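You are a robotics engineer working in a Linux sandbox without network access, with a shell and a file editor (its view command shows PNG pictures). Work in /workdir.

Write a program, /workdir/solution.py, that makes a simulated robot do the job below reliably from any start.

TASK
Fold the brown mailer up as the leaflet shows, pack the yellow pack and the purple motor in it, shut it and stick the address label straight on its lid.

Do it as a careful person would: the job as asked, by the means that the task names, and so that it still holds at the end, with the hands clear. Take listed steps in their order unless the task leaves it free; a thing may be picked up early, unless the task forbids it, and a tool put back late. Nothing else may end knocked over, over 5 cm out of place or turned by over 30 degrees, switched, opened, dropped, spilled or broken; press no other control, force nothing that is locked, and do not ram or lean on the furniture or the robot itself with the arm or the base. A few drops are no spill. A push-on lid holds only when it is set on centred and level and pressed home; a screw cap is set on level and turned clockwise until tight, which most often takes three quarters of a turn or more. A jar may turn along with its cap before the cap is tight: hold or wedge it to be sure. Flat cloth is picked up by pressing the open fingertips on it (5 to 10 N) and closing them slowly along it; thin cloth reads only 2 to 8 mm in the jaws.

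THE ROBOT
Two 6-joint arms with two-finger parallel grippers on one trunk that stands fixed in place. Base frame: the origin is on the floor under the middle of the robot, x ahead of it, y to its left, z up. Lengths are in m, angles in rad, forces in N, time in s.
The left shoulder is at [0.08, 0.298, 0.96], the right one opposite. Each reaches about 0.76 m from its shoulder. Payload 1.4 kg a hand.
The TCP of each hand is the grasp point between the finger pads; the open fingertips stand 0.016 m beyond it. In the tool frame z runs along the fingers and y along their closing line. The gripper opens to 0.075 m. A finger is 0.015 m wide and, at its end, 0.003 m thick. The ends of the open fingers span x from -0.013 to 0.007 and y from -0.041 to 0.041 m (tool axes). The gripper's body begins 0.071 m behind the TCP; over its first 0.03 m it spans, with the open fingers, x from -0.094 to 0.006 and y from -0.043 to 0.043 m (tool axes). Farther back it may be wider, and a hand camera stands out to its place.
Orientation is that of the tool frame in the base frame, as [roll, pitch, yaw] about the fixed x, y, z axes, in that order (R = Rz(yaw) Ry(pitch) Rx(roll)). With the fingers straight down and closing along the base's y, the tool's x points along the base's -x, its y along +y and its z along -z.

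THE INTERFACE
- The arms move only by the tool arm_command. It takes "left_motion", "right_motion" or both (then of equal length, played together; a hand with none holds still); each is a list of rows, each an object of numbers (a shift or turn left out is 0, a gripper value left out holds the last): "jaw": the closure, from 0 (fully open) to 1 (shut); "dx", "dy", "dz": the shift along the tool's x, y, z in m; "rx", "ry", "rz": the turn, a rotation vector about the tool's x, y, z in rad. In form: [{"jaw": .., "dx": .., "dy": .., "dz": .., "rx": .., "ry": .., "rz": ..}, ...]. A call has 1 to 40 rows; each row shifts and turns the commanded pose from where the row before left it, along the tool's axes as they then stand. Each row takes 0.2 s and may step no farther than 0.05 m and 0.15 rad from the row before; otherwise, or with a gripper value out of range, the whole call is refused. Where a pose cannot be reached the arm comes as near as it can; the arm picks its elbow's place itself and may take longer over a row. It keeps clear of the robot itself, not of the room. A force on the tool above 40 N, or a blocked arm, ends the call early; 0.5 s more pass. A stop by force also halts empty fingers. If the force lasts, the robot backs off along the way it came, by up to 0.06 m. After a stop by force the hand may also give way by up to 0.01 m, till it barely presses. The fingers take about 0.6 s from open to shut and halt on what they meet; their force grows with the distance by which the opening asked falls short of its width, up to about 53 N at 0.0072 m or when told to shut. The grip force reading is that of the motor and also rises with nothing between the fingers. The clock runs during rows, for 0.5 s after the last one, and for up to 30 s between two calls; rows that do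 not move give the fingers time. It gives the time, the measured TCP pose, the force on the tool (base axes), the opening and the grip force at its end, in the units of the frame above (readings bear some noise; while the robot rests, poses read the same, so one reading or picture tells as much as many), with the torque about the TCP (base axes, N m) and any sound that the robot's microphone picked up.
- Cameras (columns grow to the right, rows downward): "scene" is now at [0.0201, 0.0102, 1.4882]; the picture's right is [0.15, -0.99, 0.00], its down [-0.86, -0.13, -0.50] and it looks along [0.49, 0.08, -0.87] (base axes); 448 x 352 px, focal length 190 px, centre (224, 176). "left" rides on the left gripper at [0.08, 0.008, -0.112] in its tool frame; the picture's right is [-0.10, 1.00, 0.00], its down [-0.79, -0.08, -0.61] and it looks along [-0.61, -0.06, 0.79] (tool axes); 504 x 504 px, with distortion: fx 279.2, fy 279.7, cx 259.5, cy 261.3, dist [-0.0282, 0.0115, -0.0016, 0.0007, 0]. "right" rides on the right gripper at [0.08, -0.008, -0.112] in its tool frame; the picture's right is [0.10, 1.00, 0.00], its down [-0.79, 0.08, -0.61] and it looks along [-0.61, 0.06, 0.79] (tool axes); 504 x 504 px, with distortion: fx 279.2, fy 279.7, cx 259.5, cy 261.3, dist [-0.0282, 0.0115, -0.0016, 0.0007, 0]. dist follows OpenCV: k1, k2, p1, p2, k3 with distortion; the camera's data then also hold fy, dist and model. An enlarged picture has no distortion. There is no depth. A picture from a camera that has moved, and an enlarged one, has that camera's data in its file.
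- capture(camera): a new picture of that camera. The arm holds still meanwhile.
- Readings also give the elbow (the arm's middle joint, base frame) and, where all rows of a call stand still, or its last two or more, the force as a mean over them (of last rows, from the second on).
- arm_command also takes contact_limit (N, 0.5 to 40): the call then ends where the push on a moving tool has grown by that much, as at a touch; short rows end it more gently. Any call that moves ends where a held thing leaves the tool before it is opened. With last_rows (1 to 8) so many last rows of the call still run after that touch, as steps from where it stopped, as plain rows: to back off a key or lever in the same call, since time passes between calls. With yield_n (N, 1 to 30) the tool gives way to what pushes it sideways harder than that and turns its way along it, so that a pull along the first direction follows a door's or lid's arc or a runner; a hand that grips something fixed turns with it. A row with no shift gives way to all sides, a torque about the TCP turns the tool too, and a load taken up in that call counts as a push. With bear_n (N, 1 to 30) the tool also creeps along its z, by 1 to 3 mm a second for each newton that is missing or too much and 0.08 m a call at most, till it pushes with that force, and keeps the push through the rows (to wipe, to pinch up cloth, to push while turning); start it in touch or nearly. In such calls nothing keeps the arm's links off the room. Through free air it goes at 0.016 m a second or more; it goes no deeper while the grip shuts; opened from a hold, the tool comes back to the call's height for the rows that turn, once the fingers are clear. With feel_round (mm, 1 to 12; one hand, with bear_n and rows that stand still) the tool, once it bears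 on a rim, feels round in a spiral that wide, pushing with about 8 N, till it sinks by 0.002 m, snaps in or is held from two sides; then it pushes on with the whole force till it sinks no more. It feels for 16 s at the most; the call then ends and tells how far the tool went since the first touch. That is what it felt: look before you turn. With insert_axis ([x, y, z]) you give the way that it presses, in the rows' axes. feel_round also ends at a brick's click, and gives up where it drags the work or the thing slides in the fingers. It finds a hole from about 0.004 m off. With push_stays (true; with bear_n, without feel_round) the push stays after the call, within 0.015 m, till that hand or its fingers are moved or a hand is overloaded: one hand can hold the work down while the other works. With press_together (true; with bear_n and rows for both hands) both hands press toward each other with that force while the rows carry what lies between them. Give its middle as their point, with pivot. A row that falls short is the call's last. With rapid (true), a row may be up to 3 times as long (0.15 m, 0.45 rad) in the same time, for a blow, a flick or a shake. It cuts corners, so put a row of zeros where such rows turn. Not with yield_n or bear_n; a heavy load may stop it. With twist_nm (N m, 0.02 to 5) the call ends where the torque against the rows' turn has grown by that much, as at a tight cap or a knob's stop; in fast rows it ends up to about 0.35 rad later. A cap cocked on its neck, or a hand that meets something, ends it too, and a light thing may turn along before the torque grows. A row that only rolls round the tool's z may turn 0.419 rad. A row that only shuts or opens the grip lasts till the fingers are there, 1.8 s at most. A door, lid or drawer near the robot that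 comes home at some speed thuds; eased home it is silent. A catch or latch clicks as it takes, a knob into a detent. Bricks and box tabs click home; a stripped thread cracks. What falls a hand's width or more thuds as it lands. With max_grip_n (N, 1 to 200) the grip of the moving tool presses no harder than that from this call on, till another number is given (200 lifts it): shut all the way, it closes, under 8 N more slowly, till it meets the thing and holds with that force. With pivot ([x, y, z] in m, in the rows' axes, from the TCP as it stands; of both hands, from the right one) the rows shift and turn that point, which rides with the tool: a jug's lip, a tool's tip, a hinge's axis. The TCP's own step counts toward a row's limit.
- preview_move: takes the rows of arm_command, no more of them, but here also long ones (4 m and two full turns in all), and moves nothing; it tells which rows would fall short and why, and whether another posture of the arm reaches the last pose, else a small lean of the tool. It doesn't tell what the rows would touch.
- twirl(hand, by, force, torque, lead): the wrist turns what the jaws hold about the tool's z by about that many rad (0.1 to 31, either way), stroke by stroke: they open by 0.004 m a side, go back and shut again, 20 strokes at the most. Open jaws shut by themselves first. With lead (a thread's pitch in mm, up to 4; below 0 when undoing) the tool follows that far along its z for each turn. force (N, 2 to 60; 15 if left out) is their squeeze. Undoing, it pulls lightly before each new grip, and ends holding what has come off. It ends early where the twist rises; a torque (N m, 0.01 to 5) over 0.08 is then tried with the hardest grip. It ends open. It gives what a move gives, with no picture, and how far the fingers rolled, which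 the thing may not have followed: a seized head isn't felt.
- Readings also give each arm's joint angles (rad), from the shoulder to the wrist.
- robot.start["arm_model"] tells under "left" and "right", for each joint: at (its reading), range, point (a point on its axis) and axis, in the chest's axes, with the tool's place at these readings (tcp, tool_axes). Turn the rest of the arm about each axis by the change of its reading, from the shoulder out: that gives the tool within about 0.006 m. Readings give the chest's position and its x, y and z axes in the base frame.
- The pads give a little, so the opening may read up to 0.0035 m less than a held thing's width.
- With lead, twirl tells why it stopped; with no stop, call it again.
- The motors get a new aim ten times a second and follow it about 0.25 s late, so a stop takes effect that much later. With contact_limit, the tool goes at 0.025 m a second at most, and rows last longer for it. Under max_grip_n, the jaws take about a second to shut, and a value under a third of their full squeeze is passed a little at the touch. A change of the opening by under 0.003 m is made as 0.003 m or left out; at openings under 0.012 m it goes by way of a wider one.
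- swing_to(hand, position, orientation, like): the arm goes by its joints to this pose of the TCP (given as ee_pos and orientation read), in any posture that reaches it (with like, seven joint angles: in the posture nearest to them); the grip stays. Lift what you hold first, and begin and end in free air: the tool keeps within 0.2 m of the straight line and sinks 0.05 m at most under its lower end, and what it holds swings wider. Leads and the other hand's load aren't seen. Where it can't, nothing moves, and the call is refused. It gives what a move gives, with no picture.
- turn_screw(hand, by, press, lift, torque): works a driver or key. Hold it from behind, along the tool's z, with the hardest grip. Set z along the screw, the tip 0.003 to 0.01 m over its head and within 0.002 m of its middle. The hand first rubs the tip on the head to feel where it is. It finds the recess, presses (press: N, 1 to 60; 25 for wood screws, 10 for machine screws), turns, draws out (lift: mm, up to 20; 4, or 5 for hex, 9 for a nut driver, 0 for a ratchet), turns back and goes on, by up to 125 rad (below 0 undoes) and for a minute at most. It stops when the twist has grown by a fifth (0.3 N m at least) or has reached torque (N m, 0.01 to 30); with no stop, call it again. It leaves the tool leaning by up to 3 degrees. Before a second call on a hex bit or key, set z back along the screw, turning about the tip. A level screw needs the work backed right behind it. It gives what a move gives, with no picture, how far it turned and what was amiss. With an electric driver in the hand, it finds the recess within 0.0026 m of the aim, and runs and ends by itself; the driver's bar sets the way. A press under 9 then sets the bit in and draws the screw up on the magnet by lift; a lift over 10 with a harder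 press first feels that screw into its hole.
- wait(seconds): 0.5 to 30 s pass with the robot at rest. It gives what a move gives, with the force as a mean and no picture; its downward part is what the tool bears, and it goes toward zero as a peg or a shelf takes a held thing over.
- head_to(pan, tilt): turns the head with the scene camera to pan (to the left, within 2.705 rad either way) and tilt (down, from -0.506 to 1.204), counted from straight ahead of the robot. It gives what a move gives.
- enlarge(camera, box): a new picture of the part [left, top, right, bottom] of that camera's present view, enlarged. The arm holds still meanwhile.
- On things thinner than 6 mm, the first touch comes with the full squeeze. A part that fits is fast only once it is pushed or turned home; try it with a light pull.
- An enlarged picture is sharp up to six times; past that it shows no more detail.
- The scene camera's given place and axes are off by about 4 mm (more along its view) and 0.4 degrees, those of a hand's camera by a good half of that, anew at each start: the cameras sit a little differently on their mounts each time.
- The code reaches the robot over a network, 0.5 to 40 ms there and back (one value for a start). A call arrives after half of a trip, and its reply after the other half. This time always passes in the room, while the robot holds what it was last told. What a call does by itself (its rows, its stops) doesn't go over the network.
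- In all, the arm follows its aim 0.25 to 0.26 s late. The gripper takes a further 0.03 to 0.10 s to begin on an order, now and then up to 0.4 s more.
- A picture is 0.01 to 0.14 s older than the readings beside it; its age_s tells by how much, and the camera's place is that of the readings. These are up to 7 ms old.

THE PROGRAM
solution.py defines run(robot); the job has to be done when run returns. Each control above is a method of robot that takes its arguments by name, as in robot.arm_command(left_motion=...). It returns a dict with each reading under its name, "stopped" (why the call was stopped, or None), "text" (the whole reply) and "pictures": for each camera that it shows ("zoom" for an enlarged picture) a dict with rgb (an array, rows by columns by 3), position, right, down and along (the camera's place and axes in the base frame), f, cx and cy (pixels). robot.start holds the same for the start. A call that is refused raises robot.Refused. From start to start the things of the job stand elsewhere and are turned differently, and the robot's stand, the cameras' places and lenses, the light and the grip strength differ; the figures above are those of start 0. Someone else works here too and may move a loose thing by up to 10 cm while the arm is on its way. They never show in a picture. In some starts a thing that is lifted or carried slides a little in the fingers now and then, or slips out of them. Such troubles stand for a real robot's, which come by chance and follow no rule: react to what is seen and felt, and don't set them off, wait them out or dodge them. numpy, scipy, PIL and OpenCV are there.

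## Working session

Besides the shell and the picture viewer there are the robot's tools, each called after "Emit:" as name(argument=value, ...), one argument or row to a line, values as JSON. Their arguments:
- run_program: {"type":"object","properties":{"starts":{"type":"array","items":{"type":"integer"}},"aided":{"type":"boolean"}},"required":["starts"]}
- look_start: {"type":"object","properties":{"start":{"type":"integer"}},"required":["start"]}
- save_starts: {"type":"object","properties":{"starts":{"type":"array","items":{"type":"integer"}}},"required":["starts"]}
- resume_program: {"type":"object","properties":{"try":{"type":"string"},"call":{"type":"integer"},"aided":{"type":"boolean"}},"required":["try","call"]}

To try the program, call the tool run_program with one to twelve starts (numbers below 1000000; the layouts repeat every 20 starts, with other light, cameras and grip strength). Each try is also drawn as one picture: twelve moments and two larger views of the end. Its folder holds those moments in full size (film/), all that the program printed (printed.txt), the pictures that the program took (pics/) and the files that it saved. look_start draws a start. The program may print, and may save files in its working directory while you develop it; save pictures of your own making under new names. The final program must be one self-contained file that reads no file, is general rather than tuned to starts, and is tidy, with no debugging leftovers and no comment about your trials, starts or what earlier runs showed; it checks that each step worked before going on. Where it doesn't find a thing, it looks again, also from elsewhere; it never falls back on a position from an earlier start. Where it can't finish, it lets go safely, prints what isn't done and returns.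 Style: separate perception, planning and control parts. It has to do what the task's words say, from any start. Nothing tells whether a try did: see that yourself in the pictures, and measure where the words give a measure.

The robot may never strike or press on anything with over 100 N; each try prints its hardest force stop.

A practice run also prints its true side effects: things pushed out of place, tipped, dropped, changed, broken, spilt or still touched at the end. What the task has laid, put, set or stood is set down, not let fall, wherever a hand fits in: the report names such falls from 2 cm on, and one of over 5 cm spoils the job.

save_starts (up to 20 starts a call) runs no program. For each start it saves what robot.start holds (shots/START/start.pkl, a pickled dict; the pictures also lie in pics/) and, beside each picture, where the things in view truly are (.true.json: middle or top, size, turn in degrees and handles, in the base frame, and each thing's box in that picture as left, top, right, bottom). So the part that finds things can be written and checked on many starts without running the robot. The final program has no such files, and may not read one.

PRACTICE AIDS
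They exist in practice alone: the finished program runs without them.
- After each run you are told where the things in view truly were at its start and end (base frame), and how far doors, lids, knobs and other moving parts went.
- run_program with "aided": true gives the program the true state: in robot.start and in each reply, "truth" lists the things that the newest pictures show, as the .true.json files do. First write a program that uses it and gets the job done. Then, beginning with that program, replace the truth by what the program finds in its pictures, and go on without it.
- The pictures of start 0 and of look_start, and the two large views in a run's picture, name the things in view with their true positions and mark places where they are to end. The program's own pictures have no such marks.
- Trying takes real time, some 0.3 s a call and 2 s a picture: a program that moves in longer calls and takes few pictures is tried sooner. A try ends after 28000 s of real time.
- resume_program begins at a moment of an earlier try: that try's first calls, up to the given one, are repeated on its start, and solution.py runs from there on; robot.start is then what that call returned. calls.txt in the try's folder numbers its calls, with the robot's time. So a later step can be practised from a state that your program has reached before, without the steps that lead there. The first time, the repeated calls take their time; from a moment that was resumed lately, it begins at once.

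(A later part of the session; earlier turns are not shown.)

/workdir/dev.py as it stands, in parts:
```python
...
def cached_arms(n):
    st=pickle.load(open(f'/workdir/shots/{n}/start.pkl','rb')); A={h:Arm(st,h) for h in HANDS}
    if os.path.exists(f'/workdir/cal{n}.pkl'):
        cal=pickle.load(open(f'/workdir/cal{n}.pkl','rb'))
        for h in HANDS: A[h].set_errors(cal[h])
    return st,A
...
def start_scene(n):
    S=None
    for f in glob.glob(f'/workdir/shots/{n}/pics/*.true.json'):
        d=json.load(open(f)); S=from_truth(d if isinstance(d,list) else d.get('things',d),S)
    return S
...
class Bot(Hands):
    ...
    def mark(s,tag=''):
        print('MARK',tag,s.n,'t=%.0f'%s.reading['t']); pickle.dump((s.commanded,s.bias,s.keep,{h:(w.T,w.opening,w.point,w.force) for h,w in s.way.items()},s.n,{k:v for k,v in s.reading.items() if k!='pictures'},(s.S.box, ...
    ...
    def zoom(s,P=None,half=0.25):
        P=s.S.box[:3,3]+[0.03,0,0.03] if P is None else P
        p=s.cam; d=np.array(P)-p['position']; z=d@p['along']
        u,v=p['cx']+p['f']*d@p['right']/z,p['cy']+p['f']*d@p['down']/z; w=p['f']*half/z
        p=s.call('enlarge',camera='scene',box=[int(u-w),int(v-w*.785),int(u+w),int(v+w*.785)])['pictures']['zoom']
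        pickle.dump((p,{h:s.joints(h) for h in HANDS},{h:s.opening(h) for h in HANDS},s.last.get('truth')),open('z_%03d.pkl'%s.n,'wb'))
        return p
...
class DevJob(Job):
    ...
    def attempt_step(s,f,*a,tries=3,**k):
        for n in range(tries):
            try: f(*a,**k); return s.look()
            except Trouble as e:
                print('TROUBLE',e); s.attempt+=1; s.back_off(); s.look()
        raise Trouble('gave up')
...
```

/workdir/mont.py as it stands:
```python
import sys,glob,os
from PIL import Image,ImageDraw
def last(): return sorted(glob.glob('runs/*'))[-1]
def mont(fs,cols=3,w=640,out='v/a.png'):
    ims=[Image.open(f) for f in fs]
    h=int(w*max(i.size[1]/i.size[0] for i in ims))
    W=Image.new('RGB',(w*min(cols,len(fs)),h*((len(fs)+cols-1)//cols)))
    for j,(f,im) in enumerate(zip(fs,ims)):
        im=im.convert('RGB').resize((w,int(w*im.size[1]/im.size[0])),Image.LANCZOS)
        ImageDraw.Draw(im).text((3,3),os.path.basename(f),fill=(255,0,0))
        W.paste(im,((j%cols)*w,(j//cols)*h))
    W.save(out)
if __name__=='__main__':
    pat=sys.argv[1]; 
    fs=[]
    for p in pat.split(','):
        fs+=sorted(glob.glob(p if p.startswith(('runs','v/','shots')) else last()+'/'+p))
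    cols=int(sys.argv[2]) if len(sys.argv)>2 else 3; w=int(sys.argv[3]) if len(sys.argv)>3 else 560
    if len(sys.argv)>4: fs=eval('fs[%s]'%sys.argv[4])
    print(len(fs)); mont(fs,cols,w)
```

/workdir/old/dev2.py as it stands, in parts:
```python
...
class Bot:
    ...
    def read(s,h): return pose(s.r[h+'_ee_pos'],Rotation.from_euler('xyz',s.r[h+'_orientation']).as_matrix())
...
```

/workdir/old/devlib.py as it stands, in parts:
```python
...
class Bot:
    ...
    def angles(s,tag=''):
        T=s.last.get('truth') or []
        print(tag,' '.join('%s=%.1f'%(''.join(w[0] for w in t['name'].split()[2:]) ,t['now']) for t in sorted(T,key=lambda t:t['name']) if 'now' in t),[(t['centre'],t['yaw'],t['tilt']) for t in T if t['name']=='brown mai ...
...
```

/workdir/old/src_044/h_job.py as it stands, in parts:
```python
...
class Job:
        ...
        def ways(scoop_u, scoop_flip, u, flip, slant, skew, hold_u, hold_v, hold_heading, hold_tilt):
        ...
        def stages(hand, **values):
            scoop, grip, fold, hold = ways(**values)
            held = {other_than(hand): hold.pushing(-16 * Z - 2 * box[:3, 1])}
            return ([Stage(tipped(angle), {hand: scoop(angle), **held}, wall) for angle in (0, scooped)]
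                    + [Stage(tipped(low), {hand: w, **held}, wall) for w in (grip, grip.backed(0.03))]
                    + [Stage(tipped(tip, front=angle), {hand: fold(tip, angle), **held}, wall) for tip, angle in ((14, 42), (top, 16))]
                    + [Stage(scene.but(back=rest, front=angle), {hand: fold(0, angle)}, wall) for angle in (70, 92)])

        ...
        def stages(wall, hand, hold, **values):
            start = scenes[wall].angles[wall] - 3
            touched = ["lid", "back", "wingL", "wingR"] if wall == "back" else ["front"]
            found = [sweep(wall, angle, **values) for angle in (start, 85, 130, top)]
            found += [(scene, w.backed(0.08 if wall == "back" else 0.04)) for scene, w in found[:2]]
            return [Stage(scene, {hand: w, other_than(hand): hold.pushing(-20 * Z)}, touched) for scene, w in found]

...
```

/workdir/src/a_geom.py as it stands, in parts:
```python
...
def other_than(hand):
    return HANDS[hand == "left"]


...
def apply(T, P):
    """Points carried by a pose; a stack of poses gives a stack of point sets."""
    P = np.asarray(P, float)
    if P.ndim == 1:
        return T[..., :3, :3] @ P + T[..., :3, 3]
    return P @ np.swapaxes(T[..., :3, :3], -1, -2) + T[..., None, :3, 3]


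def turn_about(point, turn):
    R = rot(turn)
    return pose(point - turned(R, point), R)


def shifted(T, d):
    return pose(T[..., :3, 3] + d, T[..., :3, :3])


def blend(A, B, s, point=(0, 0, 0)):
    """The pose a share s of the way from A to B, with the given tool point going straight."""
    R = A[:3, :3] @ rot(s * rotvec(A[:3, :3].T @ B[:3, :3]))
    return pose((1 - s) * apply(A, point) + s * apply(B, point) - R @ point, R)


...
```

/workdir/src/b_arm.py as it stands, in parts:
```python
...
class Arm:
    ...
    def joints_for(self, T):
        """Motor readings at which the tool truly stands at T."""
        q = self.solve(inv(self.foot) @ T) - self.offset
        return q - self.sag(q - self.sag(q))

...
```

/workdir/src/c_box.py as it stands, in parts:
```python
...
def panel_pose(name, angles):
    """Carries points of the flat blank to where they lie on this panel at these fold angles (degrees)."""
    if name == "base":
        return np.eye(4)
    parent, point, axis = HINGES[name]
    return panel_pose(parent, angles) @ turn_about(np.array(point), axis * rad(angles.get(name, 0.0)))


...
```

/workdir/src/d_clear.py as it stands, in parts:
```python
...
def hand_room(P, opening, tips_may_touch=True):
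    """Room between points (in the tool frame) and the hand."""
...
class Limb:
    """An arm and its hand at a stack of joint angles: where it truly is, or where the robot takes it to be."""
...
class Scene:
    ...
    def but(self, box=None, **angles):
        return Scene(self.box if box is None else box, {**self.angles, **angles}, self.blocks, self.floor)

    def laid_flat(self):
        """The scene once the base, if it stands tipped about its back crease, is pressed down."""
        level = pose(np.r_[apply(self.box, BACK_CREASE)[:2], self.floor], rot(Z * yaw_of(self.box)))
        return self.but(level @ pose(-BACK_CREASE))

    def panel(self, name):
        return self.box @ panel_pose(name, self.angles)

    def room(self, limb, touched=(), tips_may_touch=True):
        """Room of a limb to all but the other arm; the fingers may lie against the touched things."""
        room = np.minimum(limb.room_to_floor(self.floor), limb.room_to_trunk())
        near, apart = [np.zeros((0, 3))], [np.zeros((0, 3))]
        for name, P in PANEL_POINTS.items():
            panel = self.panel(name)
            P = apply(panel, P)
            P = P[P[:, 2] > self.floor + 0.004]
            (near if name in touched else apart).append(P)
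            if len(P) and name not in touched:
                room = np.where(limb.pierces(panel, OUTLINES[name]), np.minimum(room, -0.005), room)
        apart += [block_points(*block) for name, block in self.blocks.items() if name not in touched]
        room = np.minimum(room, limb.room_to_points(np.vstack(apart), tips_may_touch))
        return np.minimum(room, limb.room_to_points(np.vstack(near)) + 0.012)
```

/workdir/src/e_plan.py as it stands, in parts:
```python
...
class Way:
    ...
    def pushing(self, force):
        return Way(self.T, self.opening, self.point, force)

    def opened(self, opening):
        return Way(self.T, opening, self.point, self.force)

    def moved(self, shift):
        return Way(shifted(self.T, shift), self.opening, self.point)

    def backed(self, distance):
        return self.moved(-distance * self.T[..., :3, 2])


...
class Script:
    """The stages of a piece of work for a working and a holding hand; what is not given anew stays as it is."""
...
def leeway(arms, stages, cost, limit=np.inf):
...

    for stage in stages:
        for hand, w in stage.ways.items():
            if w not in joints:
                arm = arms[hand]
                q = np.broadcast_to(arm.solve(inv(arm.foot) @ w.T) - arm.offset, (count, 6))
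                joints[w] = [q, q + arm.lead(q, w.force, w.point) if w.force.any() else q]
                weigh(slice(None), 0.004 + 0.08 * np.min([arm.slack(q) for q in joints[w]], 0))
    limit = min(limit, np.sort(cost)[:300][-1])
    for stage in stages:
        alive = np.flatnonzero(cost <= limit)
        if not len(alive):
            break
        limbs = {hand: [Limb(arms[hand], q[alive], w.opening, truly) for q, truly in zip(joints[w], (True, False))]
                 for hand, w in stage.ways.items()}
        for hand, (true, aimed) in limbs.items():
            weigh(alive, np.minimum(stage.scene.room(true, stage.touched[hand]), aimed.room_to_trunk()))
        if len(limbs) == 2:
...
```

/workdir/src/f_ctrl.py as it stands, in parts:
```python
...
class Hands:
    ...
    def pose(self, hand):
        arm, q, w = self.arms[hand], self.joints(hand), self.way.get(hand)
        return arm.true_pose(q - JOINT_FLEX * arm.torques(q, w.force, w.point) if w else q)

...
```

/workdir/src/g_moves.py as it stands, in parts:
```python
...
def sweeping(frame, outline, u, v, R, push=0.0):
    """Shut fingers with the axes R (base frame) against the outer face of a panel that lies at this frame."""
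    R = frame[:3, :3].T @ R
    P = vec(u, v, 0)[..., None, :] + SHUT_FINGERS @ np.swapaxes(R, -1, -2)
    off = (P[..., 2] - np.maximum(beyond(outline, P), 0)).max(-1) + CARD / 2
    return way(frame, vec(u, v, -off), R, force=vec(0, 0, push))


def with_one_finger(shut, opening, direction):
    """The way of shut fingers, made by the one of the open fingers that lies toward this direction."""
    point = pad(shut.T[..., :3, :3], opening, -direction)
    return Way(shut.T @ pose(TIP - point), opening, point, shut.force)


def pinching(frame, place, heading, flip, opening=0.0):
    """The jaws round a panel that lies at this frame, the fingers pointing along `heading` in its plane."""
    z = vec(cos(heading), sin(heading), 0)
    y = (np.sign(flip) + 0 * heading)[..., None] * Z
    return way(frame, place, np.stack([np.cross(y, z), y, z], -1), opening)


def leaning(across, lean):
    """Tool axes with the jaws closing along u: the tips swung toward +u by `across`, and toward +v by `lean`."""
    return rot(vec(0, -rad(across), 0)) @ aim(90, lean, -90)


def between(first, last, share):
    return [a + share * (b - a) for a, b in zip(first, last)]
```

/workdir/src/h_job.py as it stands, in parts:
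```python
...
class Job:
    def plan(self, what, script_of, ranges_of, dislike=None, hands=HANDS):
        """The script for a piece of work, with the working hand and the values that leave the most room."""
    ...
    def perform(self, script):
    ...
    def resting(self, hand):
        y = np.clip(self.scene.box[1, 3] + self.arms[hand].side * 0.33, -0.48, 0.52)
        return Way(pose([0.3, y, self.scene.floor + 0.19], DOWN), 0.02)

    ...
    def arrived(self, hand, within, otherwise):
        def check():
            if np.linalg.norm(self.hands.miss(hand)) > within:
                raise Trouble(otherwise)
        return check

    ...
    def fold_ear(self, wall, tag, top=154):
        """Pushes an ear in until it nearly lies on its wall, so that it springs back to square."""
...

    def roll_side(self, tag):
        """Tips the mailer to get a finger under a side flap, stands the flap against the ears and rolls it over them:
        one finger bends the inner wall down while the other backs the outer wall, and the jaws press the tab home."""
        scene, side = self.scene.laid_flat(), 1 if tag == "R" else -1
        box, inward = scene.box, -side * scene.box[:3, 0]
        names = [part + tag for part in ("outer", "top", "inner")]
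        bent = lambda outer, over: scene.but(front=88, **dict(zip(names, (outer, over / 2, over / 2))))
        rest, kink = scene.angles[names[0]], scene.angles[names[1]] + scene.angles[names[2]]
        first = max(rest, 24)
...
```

```bash
cd /workdir
python3 - <<'E'
s=open('src/h_job.py').read()
a=s.index('    def roll_side'); 
s=s[:a]+'''    def hold_ears(self, script, work, hold_tilt, hold_skew):
        """Stages in which two fingertips on the far ears draw both walls upright; gives the ways to let go."""
        scene, side = script.scene, self.arms[script.hand].side
        ears = [wall + "_ear" + "LR"[int(side > 0)] for wall in ("front", "back")]
        u = side * (0.080 + 0.03 * np.mean([cos(scene.angles[ear]) for ear in ears]))
        R = aim(90 + 90 * side + hold_skew, hold_tilt, 90 - 90 * side + hold_skew)
        at = lambda z, opening: way(scene.box, vec(u, 0, z), R, opening)
        script.touched[other_than(script.hand)] = ears
        script.add(work, at(0.1, 0.072))
        script.add(None, at(0.067, 0.072), step=0.012)
        script.via(None, at(0.064, 0.072).pushing(-9 * Z), pause=0)
        script.add(None, at(0.052, 0.022).pushing(-10 * Z), scene.but(front=90, back=90), step=0.0015, pause=0)
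        return at(0.052, 0.022).pushing(-10 * Z), at(0.052, 0.022), at(0.1, 0.022)

    def roll_side(self, tag, whole=True):
        """Tips the mailer to get a finger under a side flap, stands the flap against the ears and rolls it over them:
        one finger bends the inner wall down while the other backs the outer wall, until the tab clicks home."""
        scene, side = self.scene.laid_flat(), 1 if tag == "R" else -1
        box, inward = scene.box, -side * scene.box[:3, 0]
        names = [part + tag for part in ("outer", "top", "inner")]
        rest, kink = scene.angles[names[0]], scene.angles[names[1]] + scene.angles[names[2]]
        first = max(rest, 24)
        flat, by_ears = rest + kink / 2 < first, whole and not self.latched("L" if tag == "R" else "R")
        upright = dict(front=90, back=90) if by_ears else dict(front=88)
        bent = lambda outer, over: scene.but(**upright, **dict(zip(names, (outer, min(0.75 * over, 90), max(0.25 * over, over - 90)))))
        tipping = box @ pose(0.016 * Z) @ turn_about(-side * 0.083 * X, -side * Y * rad(8)) @ inv(box)

        def script_of(hand, v, lean, first_lean, first_across, across, **hold):
            def pushed(outer, over, load=1.0):
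                tilt, leant = between((first_across, first_lean), (across, lean), np.interp(outer, [50, 90], [0, 1]))
                shut = sweeping(bent(outer, over).panel(names[2]), OUTLINES[names[2]], side * 0.199, v,
                                box[:3, :3] @ leaning(-side * tilt, leant), load * np.interp(over, [kink, kink + 50], [1.2, 2.8]))
                return with_one_finger(shut, np.interp(outer, [24, 55], [0.012, 0.07]), inward)

            def straddled(over, gap, tilt, lever):
                tip = apply(panel_pose(names[2], bent(90, over).angles), vec(side * (0.155 + lever), 0, -CARD / 2))
                opening = (0.0845 + gap - side * tip[0]) / cos(tilt)
                R = leaning(-side * tilt, lean)
                return way(box, vec(tip[0], v, tip[2]), R, opening, pad(R, opening, side * X), -(2 + sin(over)) * Z)

            s = Script(hand, scene, names + ["front_ear" + tag, "back_ear" + tag])
            under = pushed(first - 0.1 * kink, kink - 5 - 0.1 * kink, 0)
            outside = under.moved(-0.04 * inward)
            release = (self.hold_ears if by_ears else self.hold_front)(s, outside.moved(0.02 * Z), **hold)
            if flat:
                s.via(None, release[0].moved(0 * Z))
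                s.add(outside, Way(tipping @ release[0].T), s.scene.but(tipping @ box))
                s.add(under)
                s.add(pushed(first, kink + 10), release[0].pushing(-2 * Z), bent(first, kink + 10), step=0.008, pause=0)
                s.via(None, release[0].pushing(-14 * Z), pause=0)
            else:
                s.add(under)
            for outer in np.linspace(first, 91, 5)[1:]:
                s.add(pushed(outer, kink + 12), None, bent(outer, kink + 12))
            for over in np.linspace(kink + 12, max(kink + 12, 88), 3)[1:]:
                s.add(pushed(91, over), None, bent(90, over), step=0.012)
            if whole:
                for over, gap, tilt, lever in ((112, 0.004, 18, 0.04), (130, 0.004, 10, 0.046), (150, 0.003, 0, 0.052)):
                    s.add(straddled(over, gap, tilt, lever), None, bent(90, over), step=0.008)
                s.stages[-1].pause, s.stages[-1].check = 0, self.arrived(hand, 0.02, "the fingers did not get round the side wall")
                home = straddled(180, 0.003, -5, 0.047)
                s.add(home.opened(0.0105), None, bent(90, 180), step=0.004, pause=1)
                s.via(home.opened(0.026).pushing(0 * Z), pause=0)
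                s.add(home.opened(0.026).backed(0.07))
            else:
                s.via(pushed(75, 50, 0))
                s.add(pushed(55, 35, 0), None, bent(50, 45))
                s.via(pushed(55, 35, 0).moved(-0.02 * inward))
            for w in release[1:]:
                s.via(None, w)
            return s

        self.perform(self.plan("roll the side wall", script_of, lambda hand: dict(
            v=(-0.025, 0.005), lean=(0, 35), first_lean=(0, 30), first_across=(45, 58), across=(25, 40),
            **(dict(hold_tilt=(0, 20), hold_skew=(-10, 10)) if by_ears else self.HOLD_FRONT)),
            lambda v, lean, hold_skew, hold_tilt=0, **_: 0.1 * abs(v) + 1e-4 * (lean + hold_tilt + 2 * by_ears * abs(hold_skew)),
            [HANDS[side > 0]]))

    def latched(self, tag):
        return sum(self.scene.angles[part + tag] for part in ("outer", "top", "inner")) > 255

    # ---- moving the mailer -----------------------------------------------------------
    def carry(self, goal):
        """Takes the mailer by its front wall to a pose on the board."""
        scene = self.scene
        path = lambda share, lift: scene.but(shifted(blend(scene.box, goal, share), lift * Z))
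        lift = next((lift for lift in (0.025, 0.06) if min(path(share, lift - 0.02).gap() for share in np.linspace(0, 1, 9)) > 0.012), 0.115)
        droop = 0 if self.latched("L") or self.latched("R") else 10

        def script_of(hand, u, skew, flip):
            def holding(then, front):
                return pinching(then.but(front=front).panel("front"), vec(u, -0.094, 0), 90 + skew, flip)
            front = scene.angles["front"]
            grip, end = holding(scene, front), holding(path(1, 0), front)
            s = Script(hand, scene, ["front"])
            s.add(grip.opened(0.03).backed(0.045), self.resting(other_than(hand)))
            s.add(grip.opened(0.03), pause=0)
            s.via(grip, pause=0.5)
            for share in np.linspace(0, 1, 4):
                s.add(holding(path(share, lift), front - droop), None, path(share, lift), step=0.025)
            s.add(end, None, path(1, 0), pause=0)
            s.via(end.opened(0.03))
            s.add(end.opened(0.03).backed(0.05))
            return s

        self.perform(self.plan("move the mailer", script_of, lambda hand: dict(u=(-0.06, 0.06), skew=(-50, 50), flip=(-1, 1)),
                               lambda u, skew, **_: 0.01 * (abs(u) < 0.028) + 0.02 * abs(u) + 2e-5 * abs(skew)))
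'''
open('src/h_job.py','w').write(s)
s=open('src/d_clear.py').read()
s=s.replace('''    def room(self, limb''','''    def gap(self):
        """Room between the mailer and the blocks."""
        P = np.vstack([apply(self.panel(name), P) for name, P in PANEL_POINTS.items()])
        return min(np.max(np.abs(apply(inv(T), P)) - size / 2, 1).min() for T, size in self.blocks.values())

    def room(self, limb''')
open('src/d_clear.py','w').write(s)
E
cat > solution.py <<'E'
exec(open('/workdir/dev.py').read())
def run(robot):
    j=DevJob(robot,3); j.watch='back front front_earR back_earR'
    j.attempt_step(j.carry,pose([0.385,0.02,0.7505],rot(-Z*np.pi/2)),tries=1)
    j.attempt_step(j.fold_ear,'front','R',tries=2)
    j.attempt_step(j.fold_ear,'back','R',tries=2)
    j.watch='back front outerL topL innerL'
    j.attempt_step(j.roll_side,'L',False,tries=1); j.b.mark()
    j.slow=True; j.watch='back front front_earR back_earR outerL topL innerL'
    j.attempt_step(j.roll_side,'L',tries=1); j.b.mark()
    j.b.zoom(half=0.12)
E
WHY=1 python3 dry.py 3 runs/048_start3/mark_3_191.70.pkl > /tmp/o.txt; grep -v '^    ' /tmp/o.txt; tail -22 /tmp/o.txt | cut -c1-150
```

```text
plan move the mailer left u=0.028 skew=-0.0587 flip=0.663 room 19 cost 1 5.0s
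plan fold the front_earR right hold_u=0.0525 hold_skew=-23.3 hold_flip=0.092 heading=169 tilt=22.3 roll=-132 last_heading=171 last_tilt=17.3 last_roll=-91.7 room 15 cost 2 3.4s
plan fold the back_earR right hold_u=0.0393 hold_skew=-38.8 hold_flip=0.248 heading=177 tilt=45.1 roll=-98.2 last_heading=95 last_tilt=19.1 last_roll=-99.3 room 12 cost 6 3.1s
plan roll the side wall left v=2.6e-06 lean=8.37e-05 first_lean=2.82 first_across=58 across=30.3 hold_u=0.05 hold_skew=11.8 hold_flip=-0.0914 room 19 cost 0 3.6s
MARK  97 t=257
plan roll the side wall left v=0.00221 lean=14.6 first_lean=25.4 first_across=54.1 across=26.6 hold_tilt=8.24 hold_skew=6.03 room 27 cost 1004 1.6s
GUARD? -3 mm at t=273.0
GUARD? -21 mm at t=273.0
GUARD? -23 mm at t=273.9
GUARD? -24 mm at t=273.9
GUARD? -25 mm at t=273.9
GUARD? -26 mm at t=273.9
GUARD? -27 mm at t=275.2
GUARD? -22 mm at t=275.9
GUARD? -12 mm at t=275.9
GUARD? -2 mm at t=275.9
GUARD? -5 mm at t=275.9
GUARD? -4 mm at t=277.2
GUARD? -5 mm at t=277.2
GUARD? -7 mm at t=277.2
GUARD? -11 mm at t=277.2
GUARD? -22 mm at t=277.2
GUARD? -29 mm at t=277.2
GUARD? -29 mm at t=277.2
MARK  118 t=282
dry ok t=282
    14 l sl0.74/0.75 all-19 fl36 tr75 tuck-19 | r sl0.76/0.77 all-3 fl71 tr149 tuck-3 arms -15/-26
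    16 l sl0.58/0.58 all-5 fl103 tr87 tuck-3 | r sl0.76/0.77 all-3 fl71 tr149 tuck-3 arms -10/-4
GUARD? -3 mm at t=273.0
GUARD? -21 mm at t=273.0
GUARD? -23 mm at t=273.9
GUARD? -24 mm at t=273.9
GUARD? -25 mm at t=273.9
GUARD? -26 mm at t=273.9
GUARD? -27 mm at t=275.2
GUARD? -22 mm at t=275.9
GUARD? -12 mm at t=275.9
GUARD? -2 mm at t=275.9
GUARD? -5 mm at t=275.9
GUARD? -4 mm at t=277.2
GUARD? -5 mm at t=277.2
GUARD? -7 mm at t=277.2
GUARD? -11 mm at t=277.2
GUARD? -22 mm at t=277.2
GUARD? -29 mm at t=277.2
GUARD? -29 mm at t=277.2
MARK  118 t=282
dry ok t=282
```

```bash
cd /workdir && python3 - <<'E'
s=open('src/e_plan.py').read()
s=s.replace('''    limit = min(limit, np.sort(cost)[:300][-1])
''','''    cost[np.argsort(cost)[300:]] += 1
    limit = min(limit, 1.0)
''')
open('src/e_plan.py','w').write(s)
s=open('src/h_job.py').read()
s=s.replace("def hold_ears(self, script, work, hold_tilt, hold_skew):","def hold_ears(self, script, work, hold_tilt, hold_lean, hold_skew):")
s=s.replace("R = aim(90 + 90 * side + hold_skew, hold_tilt, 90 - 90 * side + hold_skew)","R = rot(vec(rad(hold_lean), 0, 0)) @ aim(90 + 90 * side + hold_skew, hold_tilt, 90 - 90 * side + hold_skew)")
s=s.replace("dict(hold_tilt=(0, 20), hold_skew=(-10, 10))","dict(hold_tilt=(0, 35), hold_lean=(0, 15), hold_skew=(-10, 10))")
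s=s.replace("v=(-0.025, 0.005), lean=(0, 35), first_lean=(0, 30)","v=(-0.025, 0.005), lean=(0, 45), first_lean=(0, 35)")
open('src/h_job.py','w').write(s)
E
cat > /tmp/t.py <<'E'
exec(open('/workdir/dev.py').read())
os.environ['WHY']='1'
class P(DevJob):
    def __init__(s,n,S):
        s.arms=cached_arms(n)[1]; s.scene=S; s.attempt=0
    def perform(s,script): s.scene=script.stages[-1].scene
S=start_scene(3); 
def at(x,y,yaw,**a): return S.but(pose([x,y,0.7505],rot(Z*rad(yaw))),**a)
ears=dict(front_earL=88,front_earR=88,back_earL=85,back_earR=85)
E
cat > /tmp/t1.py <<'E'
exec(open('/tmp/t.py').read())
j=P(3,at(0.385,0.02,-90,front=81,back=62,outerL=50,topL=38,innerL=8,**ears)); j.roll_side('L')
E
python3 /tmp/t1.py 2>&1 | cut -c1-170
```

```text
plan roll the side wall left v=0.00335 lean=34 first_lean=24.3 first_across=48.4 across=39.6 hold_tilt=17.7 hold_lean=10.4 hold_skew=-0.0378 room 11 cost 9 7.4s
    0 l sl0.39/0.39 all73 fl92 tr65 pack102 | r sl0.49/0.49 all75 fl111 tr143 wingR75 arms 109/100
    1 l sl0.39/0.39 all73 fl92 tr65 pack102 | r sl0.55/0.55 all23 fl78 tr136 front_earR23 arms 126/130
    3 l sl0.39/0.39 all73 fl92 tr65 pack102 | r sl0.58/0.63 all20 fl67 tr128 wingR20 arms 135/139
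    4 l sl0.34/0.34 all68 fl72 tr61 innerL81 | r sl0.58/0.63 all20 fl67 tr128 wingR20 arms 129/124
    5 l sl0.27/0.27 all39 fl70 tr55 innerL39 | r sl0.58/0.63 all20 fl67 tr128 wingR20 arms 92/93
    6 l sl0.25/0.24 all40 fl72 tr50 innerL40 | r sl0.58/0.63 all20 fl67 tr128 wingR20 arms 85/91
    7 l sl0.23/0.22 all42 fl72 tr46 innerL42 | r sl0.58/0.63 all20 fl67 tr128 wingR20 arms 68/72
    8 l sl0.22/0.22 all26 fl68 tr42 tuck26 | r sl0.58/0.63 all20 fl67 tr128 wingR20 arms 58/55
    9 l sl0.22/0.21 all24 fl58 tr39 tuck24 | r sl0.58/0.63 all20 fl67 tr128 wingR20 arms 59/56
    10 l sl0.22/0.21 all22 fl45 tr37 wingL22 | r sl0.58/0.63 all20 fl67 tr128 wingR20 arms 54/61
    11 l sl0.40/0.39 all15 fl51 tr36 tuck15 | r sl0.58/0.63 all20 fl67 tr128 wingR20 arms 29/40
    12 l sl0.47/0.46 all14 fl44 tr37 wingL14 | r sl0.58/0.63 all20 fl67 tr128 wingR20 arms 28/43
    13 l sl0.57/0.56 all14 fl37 tr38 front14 | r sl0.58/0.63 all20 fl67 tr128 wingR20 arms 22/23
    14 l sl0.59/0.59 all11 fl34 tr40 front11 | r sl0.58/0.63 all20 fl67 tr128 wingR20 arms 18/18
    16 l sl0.36/0.36 all31 fl91 tr26 tuck43 | r sl0.58/0.63 all20 fl67 tr128 wingR20 arms 19/30
```

Emit:
resume_program(
  try="048_start3",
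  call=59,
  aided=true,
)

```text
start 3: the program crashed; ended at 317 s after 57 calls; force stops 0; side effects: motor mailer left side is still touched; motor mailer left inner is still touched; motor mailer front is still touched; picture: runs/053_start3/film.png
truly, at the start (base frame, m): brown mailer middle [0.415, -0.01, 0.75], turned -90.0 degrees; yellow pack middle [0.58, 0.354, 0.762], turned -41.0 degrees; brown mailer inside top [0.419, -0.01, 0.752], turned -90.0 degrees; purple motor middle [0.569, 0.187, 0.767], turned 68.0 degrees; address label middle [0.418, -0.325, 0.824], turned -90.0 degrees; brown mailer left inner wall middle [0.415, 0.177, 0.75], turned to -0.0 degrees (shut 90.0, open 0.0); brown mailer left wall top middle [0.415, 0.142, 0.75], turned to -0.0 degrees (shut 90.0, open 0.0); brown mailer right front ear middle [0.332, -0.113, 0.75], turned to -0.0 degrees (shut 90.0, open 0.0); brown mailer left front ear middle [0.332, 0.093, 0.75], turned to -0.0 degrees (shut 90.0, open 0.0); brown mailer left outer wall middle [0.415, 0.106, 0.75], turned to -0.0 degrees (shut 90.0, open 0.0); brown mailer right wall top middle [0.415, -0.162, 0.75], turned to -0.0 degrees (shut 90.0, open 0.0); brown mailer right outer wall middle [0.415, -0.126, 0.75], turned to 0.0 degrees (shut 90.0, open 0.0); brown mailer right inner wall middle [0.415, -0.197, 0.75], turned to -0.0 degrees (shut 90.0, open 0.0); brown mailer front wall middle [0.331, -0.01, 0.75], turned to 0.0 degrees (shut 90.0, open 0.0); brown mailer left back ear middle [0.498, 0.093, 0.75], turned to 0.0 degrees (shut 90.0, open 0.0); brown mailer right back ear middle [0.498, -0.113, 0.75], turned to 0.0 degrees (shut 90.0, open 0.0)
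truly, at the end (base frame, m): brown mailer middle [0.267, 0.279, 0.903], turned -93.0 degrees; yellow pack middle [0.58, 0.354, 0.762], turned -41.0 degrees; brown mailer inside top [0.27, 0.28, 0.9], turned -93.0 degrees; purple motor middle [0.569, 0.187, 0.767], turned 68.0 degrees; address label middle [0.418, -0.325, 0.824], turned -90.0 degrees; brown mailer left outer wall middle [0.298, 0.358, 0.932], turned to 89.4 degrees (shut 90.0, open 0.0); brown mailer left inner wall middle [0.302, 0.345, 0.933], turned to 107.2 degrees (shut 90.0, open 0.0); brown mailer left front ear middle [0.281, 0.351, 0.962], turned to 89.3 degrees (shut 90.0, open 0.0); brown mailer left wall top middle [0.327, 0.352, 0.95], turned to 59.4 degrees (shut 90.0, open 0.0); brown mailer left back ear middle [0.324, 0.358, 0.899], turned to 89.2 degrees (shut 90.0, open 0.0); brown mailer front wall middle [0.263, 0.27, 0.967], turned to 80.1 degrees (shut 90.0, open 0.0); brown mailer back wall middle [0.327, 0.282, 0.866], turned to 68.9 degrees (shut 90.0, open 0.0); brown mailer left lid wing middle [0.413, 0.371, 0.888], turned to -14.0 degrees (shut 90.0, open 0.0); brown mailer lid middle [0.407, 0.276, 0.88], turned to -1.3 degrees (shut 90.0, open 0.0); brown mailer right front ear middle [0.274, 0.193, 0.938], turned to 89.4 degrees (shut 90.0, open 0.0); brown mailer right back ear middle [0.317, 0.191, 0.873], turned to 66.2 degrees (shut 90.0, open 0.0)
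truly, parts that move: brown mailer left inner wall turns from 90 (shut) to 0 (open) degrees: -0 at the start, -0 to 114.4 on the way, 107.2 at the end; brown mailer left wall top turns from 90 (shut) to 0 (open) degrees: -0 at the start, -0 to 75 on the way, 59.4 at the end; brown mailer right front ear turns from 90 (shut) to 0 (open) degrees: -0 at the start, -1.1 to 160.4 on the way, 89.4 at the end; brown mailer left front ear turns from 90 (shut) to 0 (open) degrees: -0 at the start, -0 to 90.6 on the way, 89.3 at the end; brown mailer left outer wall turns from 90 (shut) to 0 (open) degrees: -0 at the start, -0 to 89.9 on the way, 89.4 at the end; brown mailer right wall top turns from 90 (shut) to 0 (open) degrees: -0 at the start, -0 to 1.1 on the way, 0.9 at the end; brown mailer right outer wall turns from 90 (shut) to 0 (open) degrees: 0 at the start, 0 to 2 on the way, 2 at the end; brown mailer right inner wall turns from 90 (shut) to 0 (open) degrees: -0 at the start, -0 to 0.9 on the way, 0.8 at the end
pL=22 | 386 22 -90.0 t0 l err[-1, 0, 0] F[0, 0, 0] r err[30, -41, -41] F[1, 0, -1]
3 o42/22 back=70 beR=66 front=81 feR=90 innerL=13 outerL=43 topL=22 | 386 22 -90.0 t0 l err[-1, 0, 0] F[-1, -2, 0] r err[33, -44, -41] F[0, -1, 2]
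4 o42/22 back=70 beR=66 front=81 feR=90 innerL=13 outerL=43 topL=22 | 386 22 -90.0 t0 l err[0, 1, 1] F[0, 0, 2] r err[33, -44, -41] F[0, 0, 1]
5 o70/22 back=70 beR=66 front=81 feR=90 innerL=13 outerL=61 topL=22 | 384 19 -88.0 t0 l err[4, -2, 1] F[-1, 1, -1] r err[31, -45, -41] F[0, 0, 0]
6 o70/22 back=70 beR=66 front=81 feR=90 innerL=14 outerL=68 topL=24 | 383 12 -87.0 t0 l err[2, -2, -1] F[0, 3, -1] r err[30, -45, -41] F[0, 0, 0]
7 o70/22 back=70 beR=66 front=81 feR=90 innerL=15 outerL=75 topL=26 | 383 4 -85.0 t0 l err[1, -4, -3] F[0, 3, 0] r err[29, -46, -41] F[0, 1, 0]
8 o70/22 back=70 beR=66 front=81 feR=90 innerL=18 outerL=84 topL=32 | 383 4 -85.0 t0 l err[1, -4, -4] F[0, 2, 1] r err[29, -46, -41] F[1, 0, 0]
9 o70/22 back=70 beR=66 front=81 feR=90 innerL=24 outerL=87 topL=42 | 383 4 -85.0 t0 l err[1, -3, 0] F[1, -1, 3] r err[29, -46, -41] F[-1, 0, 0]
10 o70/22 back=70 beR=66 front=81 feR=90 innerL=30 outerL=89 topL=60 | 383 4 -85.0 t0 l err[-1, -2, -1] F[-1, -1, 2] r err[29, -46, -41] F[1, -1, 1]
11 o52/22 back=70 beR=66 front=81 feR=90 innerL=49 outerL=87 topL=75 | 383 4 -85.0 t0 l err[4, -2, 5] F[1, 0, 4] r err[29, -46, -41] F[1, 0, 0]
12 o50/22 back=70 beR=66 front=81 feR=90 innerL=70 outerL=88 topL=72 | 383 7 -85.0 t0 l err[5, 0, 4] F[0, 1, 2] r err[29, -46, -41] F[0, 0, 1]
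13 o39/22 back=70 beR=66 front=81 feR=90 innerL=85 outerL=88 topL=69 | 382 15 -85.0 t0 l err[6, -2, 2] F[-1, -1, 2] r err[29, -46, -41] F[-1, 0, 0]
TEXT ['stopped in row 4 (left hand): the held thing left the tool; the commanded pose is now the measured one']
TROUBLE stopped in row 4 (left hand): the held thing left the tool; the commanded pose is now the measured one
look t=317 back=69 beL=89 beR=66 front=80 feL=89 feR=89 innerL=107 outerL=89 outerR=2 topL=59 wingL=-14 wingR=40 | 267 279 -93.0 t58
Traceback (most recent call last):
  File "solution.py", line 10, in run
    j.attempt_step(j.roll_side,'L',tries=1); j.b.mark()
    ~~~~~~~~~~~~~~^^^^^^^^^^^^^^^^^^^^^^^^^
  File "<string>", line 97, in attempt_step
<run_path>.Trouble: gave up
```

```bash
cd /workdir; head -42 runs/053_start3/printed.txt | cut -c1-185 | grep -v "^[0-9] o.*/3[0 ]" ; python3 mont.py 'pics/*zoom.png' 3 520 '1:7'
```

```text
plan move the mailer left u=0.028 skew=-0.0587 flip=0.663 room 19 cost 1 5.0s
1 o30/20 back=60 beR=-1 front=81 feR=-1 | 406 -10 -85.0 t0 l err[2, -1, 2] F[3, 0, 1] r err[-2, -2, -3] F[0, 1, -1]
2 o3/20 back=60 beR=-1 front=81 feR=-1 | 406 -10 -85.0 t0 l err[1, -1, 2] F[-1, -1, 0] r err[-2, -2, -3] F[0, 2, -1]
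7 o3/20 back=60 beR=-1 front=81 feR=-1 | 384 21 -90.0 t0 l err[0, -1, 1] F[-1, -1, 0] r err[-2, -2, -3] F[0, 1, -1]
9 o30/20 back=60 beR=-1 front=81 feR=-1 | 384 21 -90.0 t0 l err[-1, 1, -3] F[0, 1, -1] r err[-2, -2, -3] F[1, 0, 0]
look t=210 back=61 beL=83 front=81 feL=91 wingL=-14 wingR=8 | 384 21 -90.0 t0
plan fold the front_earR right hold_u=0.0545 hold_skew=-19.6 hold_flip=0.775 heading=192 tilt=26.8 roll=-26.6 last_heading=197 last_tilt=47.3 last_roll=-26.3 room 17 cost 2 2.8s
1 o30/0 back=60 beR=-1 front=81 feR=-1 | 384 21 -90.0 t0 l err[2, 0, 1] F[-1, 1, 1] r err[1, 0, -1] F[1, 0, 0]
2 o3/0 back=61 beR=-1 front=81 feR=-1 | 384 21 -90.0 t0 l err[1, 0, 1] F[0, -1, 0] r err[1, 0, -1] F[1, 0, 0]
3 o3/0 back=61 beR=-1 front=88 feR=-1 | 384 21 -90.0 t0 l err[1, 0, 1] F[0, -2, 11] r err[1, 0, -1] F[1, 0, 0]
10 o3/0 back=61 beR=-1 front=88 feR=160 | 384 22 -90.0 t0 l err[2, 0, 1] F[0, -1, 12] r err[1, -5, -1] F[2, 1, 0]
19 o30/0 back=61 beR=-1 front=81 feR=90 | 384 22 -90.0 t0 l err[0, -1, -2] F[1, -1, -1] r err[-1, -2, -4] F[0, 0, 1]
look t=234 back=61 beL=83 front=81 feL=91 feR=90 wingL=-14 wingR=8 | 384 22 -90.0 t0
plan fold the back_earR right hold_u=0.0406 hold_skew=-12.8 hold_flip=0.0592 heading=176 tilt=44.7 roll=-100 last_heading=131 last_tilt=39.7 last_roll=-95.3 room 13 cost 4 3.1s
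1 o30/0 back=61 beR=-1 front=81 feR=90 | 384 22 -90.0 t0 l err[1, 2, 3] F[0, 0, 1] r err[4, 1, 1] F[0, 0, 0]
2 o2/0 back=61 beR=-1 front=82 feR=90 | 385 22 -90.0 t0 l err[1, 0, 1] F[0, 1, 0] r err[4, 1, 1] F[0, 0, 0]
3 o2/0 back=62 beR=-1 front=87 feR=90 | 384 22 -90.0 t0 l err[2, 1, 1] F[0, -1, 12] r err[4, 1, 1] F[0, 0, 0]
10 o3/0 back=66 beR=121 front=87 feR=90 | 389 26 -87.0 t0 l err[2, 2, 2] F[0, 0, 10] r err[11, 6, -2] F[2, -2, 0]
19 o30/0 back=70 beR=66 front=81 feR=90 | 386 24 -89.0 t0 l err[1, -2, -2] F[-1, 1, -1] r err[-2, 3, -4] F[0, 1, 0]
look t=258 back=70 beL=83 beR=66 front=81 feL=91 feR=90 wingL=-14 wingR=40 | 386 24 -89.0 t0
plan roll the side wall left v=-9.41e-07 lean=5.23 first_lean=0 first_across=56.2 across=28.8 hold_u=0.055 hold_skew=10.5 hold_flip=-0.0573 room 17 cost 1 4.2s
20 o70/30 back=70 front=81 innerL=13 outerL=45 topL=22 | 386 22 -89.0 t0 l err[1, 0, 1] F[1, 1, 0] r err[-1, -1, -5] F[0, -1, -1]
look t=284 back=70 beL=83 beR=66 front=81 feL=91 feR=90 innerL=13 outerL=44 topL=22 wingL=-14 wingR=40 | 386 22 -89.0 t0
MARK  97 t=284
plan roll the side wall left v=0.005 lean=36.9 first_lean=0 first_across=45.3 across=36 hold_tilt=35 hold_lean=15 hold_skew=-10 room 4 cost 157 7.0s
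1 o42/72 back=70 beR=66 front=83 feR=96 innerL=13 outerL=43 topL=22 | 386 22 -89.0 t0 l err[-1, 0, 0] F[0, -1, 0] r err[-4, 5, 6] F[0, 0, 1]
2 o42/72 back=70 beR=66 front=81 feR=90 innerL=13 outerL=43 topL=22 | 386 22 -90.0 t0 l err[-1, 0, 0] F[0, 0, 0] r err[30, -41, -41] F[1, 0, -1]
3 o42/22 back=70 beR=66 front=81 feR=90 innerL=13 outerL=43 topL=22 | 386 22 -90.0 t0 l err[-1, 0, 0] F[-1, -2, 0] r err[33, -44, -41] F[0, -1, 2]
4 o42/22 back=70 beR=66 front=81 feR=90 innerL=13 outerL=43 topL=22 | 386 22 -90.0 t0 l err[0, 1, 1] F[0, 0, 2] r err[33, -44, -41] F[0, 0, 1]
5 o70/22 back=70 beR=66 front=81 feR=90 innerL=13 outerL=61 topL=22 | 384 19 -88.0 t0 l err[4, -2, 1] F[-1, 1, -1] r err[31, -45, -41] F[0, 0, 0]
6 o70/22 back=70 beR=66 front=81 feR=90 innerL=14 outerL=68 topL=24 | 383 12 -87.0 t0 l err[2, -2, -1] F[0, 3, -1] r err[30, -45, -41] F[0, 0, 0]
7 o70/22 back=70 beR=66 front=81 feR=90 innerL=15 outerL=75 topL=26 | 383 4 -85.0 t0 l err[1, -4, -3] F[0, 3, 0] r err[29, -46, -41] F[0, 1, 0]
8 o70/22 back=70 beR=66 front=81 feR=90 innerL=18 outerL=84 topL=32 | 383 4 -85.0 t0 l err[1, -4, -4] F[0, 2, 1] r err[29, -46, -41] F[1, 0, 0]
9 o70/22 back=70 beR=66 front=81 feR=90 innerL=24 outerL=87 topL=42 | 383 4 -85.0 t0 l err[1, -3, 0] F[1, -1, 3] r err[29, -46, -41] F[-1, 0, 0]
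10 o70/22 back=70 beR=66 front=81 feR=90 innerL=30 outerL=89 topL=60 | 383 4 -85.0 t0 l err[-1, -2, -1] F[-1, -1, 2] r err[29, -46, -41] F[1, -1, 1]
11 o52/22 back=70 beR=66 front=81 feR=90 innerL=49 outerL=87 topL=75 | 383 4 -85.0 t0 l err[4, -2, 5] F[1, 0, 4] r err[29, -46, -41] F[1, 0, 0]
12 o50/22 back=70 beR=66 front=81 feR=90 innerL=70 outerL=88 topL=72 | 383 7 -85.0 t0 l err[5, 0, 4] F[0, 1, 2] r err[29, -46, -41] F[0, 0, 1]
5
```

View /workdir/v/a.png

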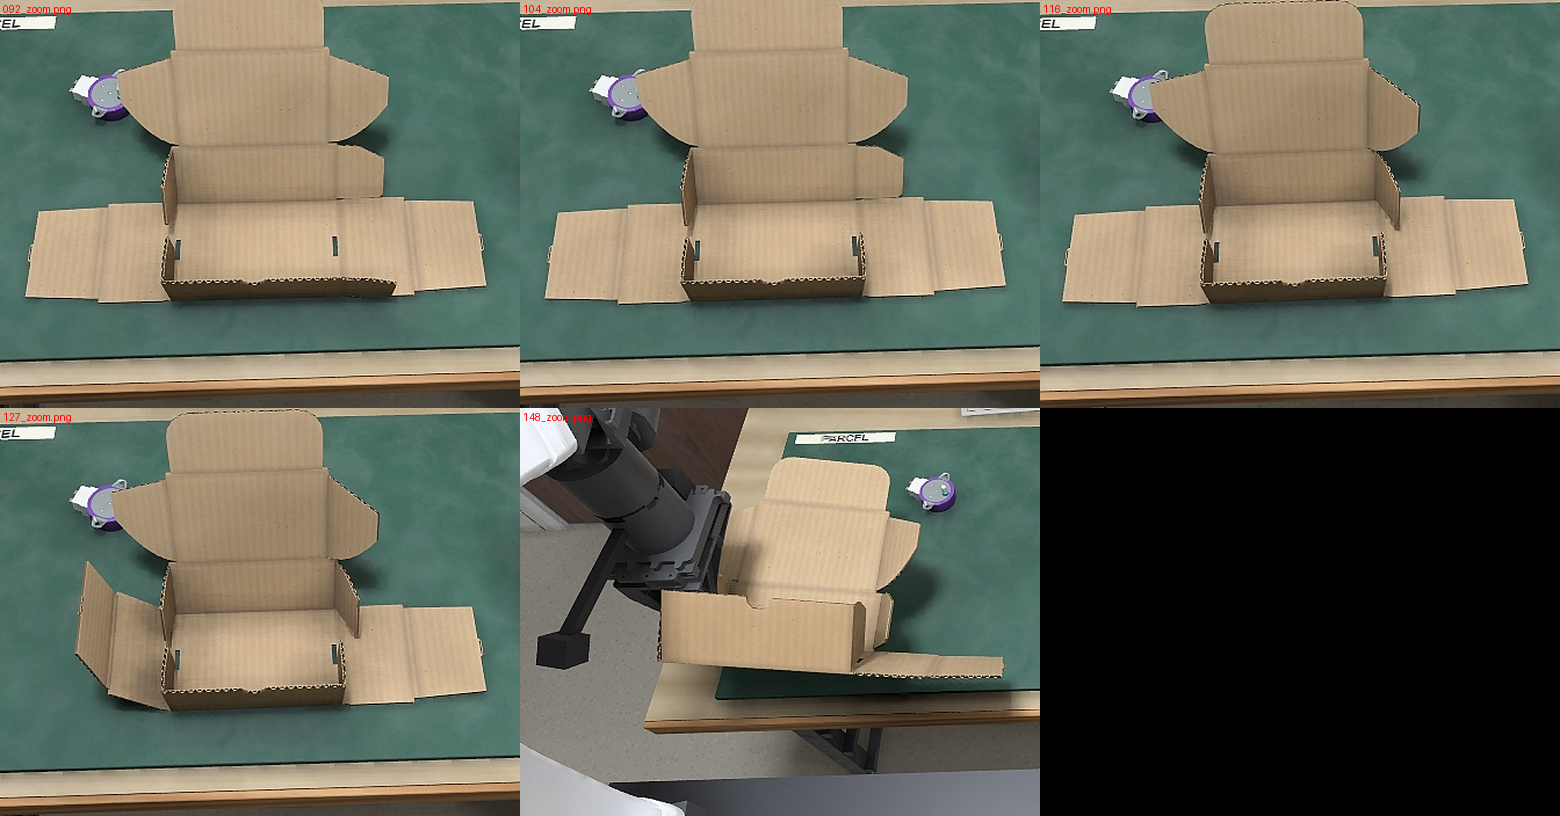

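```bash
cd /workdir
cat > /tmp/t1.py <<'E'
exec(open('/tmp/t.py').read())
class Q(P):
    def plan(s,what,script_of,*a,**k):
        v=dict(hold_u=0.0406,hold_skew=-12.8,hold_flip=0.0592,heading=176,tilt=44.7,roll=-100,last_heading=131,last_tilt=39.7,last_roll=-95.3)
        s.why(script_of,'right',v); sc=script_of('right',**v)
        ws=[st for st in sc.stages]
        for a,b in zip(ws[3:10],ws[4:11]):
            o=[]
            for sh in np.linspace(0,1,5)[:-1]:
                T=blend(a.ways['right'].T,b.ways['right'].T,sh,TIP); l=Limb(s.arms['right'],s.arms['right'].joints_for(T)[None],0)
                P_=apply(a.scene.panel('wingR'),PANEL_POINTS['wingR']); r=hand_room(apply(inv(l.T),P_),0)[0]; k=r.argmin(); o.append('%.0f%s'%(1e3*r[k],np.round(1e3*apply(inv(l.T[0]),P_[k])).astype(int)))
            print(*o)
        return sc
j=Q(3,at(0.384,0.022,-90,front=81,back=61,wingL=-14,wingR=8,front_earL=91,front_earR=90,back_earL=83)); j.fold_ear('back','R')
E
python3 /tmp/t1.py 2>&1 | cut -c1-170
```

```text
    0 r sl0.49/0.49 all18 fl56 tr186 feeder18 | l sl0.38/0.38 all101 fl101 tr99 front_earL104 arms 69/76
    1 r sl0.49/0.49 all18 fl56 tr186 feeder18 | l sl0.51/0.51 all55 fl58 tr92 front55 arms 90/84
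    4 r sl0.51/0.51 all13 fl13 tr188 wingR15 | l sl0.59/0.64 all19 fl61 tr92 front19 arms 73/56
    5 r sl0.54/0.51 all19 fl28 tr148 wingR19 | l sl0.59/0.64 all19 fl61 tr92 front19 arms 74/73
    6 r sl0.63/0.58 all18 fl38 tr118 wingR18 | l sl0.59/0.64 all19 fl61 tr92 front19 arms 59/70
    7 r sl0.64/0.64 all18 fl44 tr100 wingR18 | l sl0.59/0.64 all19 fl61 tr92 front19 arms 68/58
    8 r sl0.58/0.59 all22 fl45 tr92 wingR22 | l sl0.59/0.64 all19 fl61 tr92 front19 arms 48/39
    9 r sl0.59/0.59 all21 fl43 tr91 front_earR21 | l sl0.59/0.64 all19 fl61 tr92 front19 arms 25/29
    10 r sl0.63/0.64 all17 fl38 tr96 front_earR17 | l sl0.59/0.64 all19 fl61 tr92 front19 arms 21/25
    15 r sl0.46/0.46 all74 fl97 tr87 feeder74 | l sl0.59/0.64 all19 fl61 tr92 front19 arms 80/72
47[-14  76 -24] 32[-15  76 -39] 25[ -9  66 -46] 17[ -6  61 -57]
11[  1  54 -60] 13[-10  57 -63] 12[-18  56 -59] 17[-29  61 -58]
18[-37  60 -53] 18[-47  62 -55] 19[-59  63 -56] 18[-66  59 -53]
17[-77  59 -54] 17[-66  37 -38] 12[-71  32 -38] 13[-76  27 -36]
17[-81  21 -35] 19[-84  16 -36] 20[-87  10 -36] 21[-109   19  -50]
21[-112   13  -50] 20[-114    8  -51] 21[-115    3  -52] 22[-111   -6  -49]
21[-112  -11  -50] 20[-112  -15  -51] 19[-112  -20  -52] 18[-112  -24  -53]
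```

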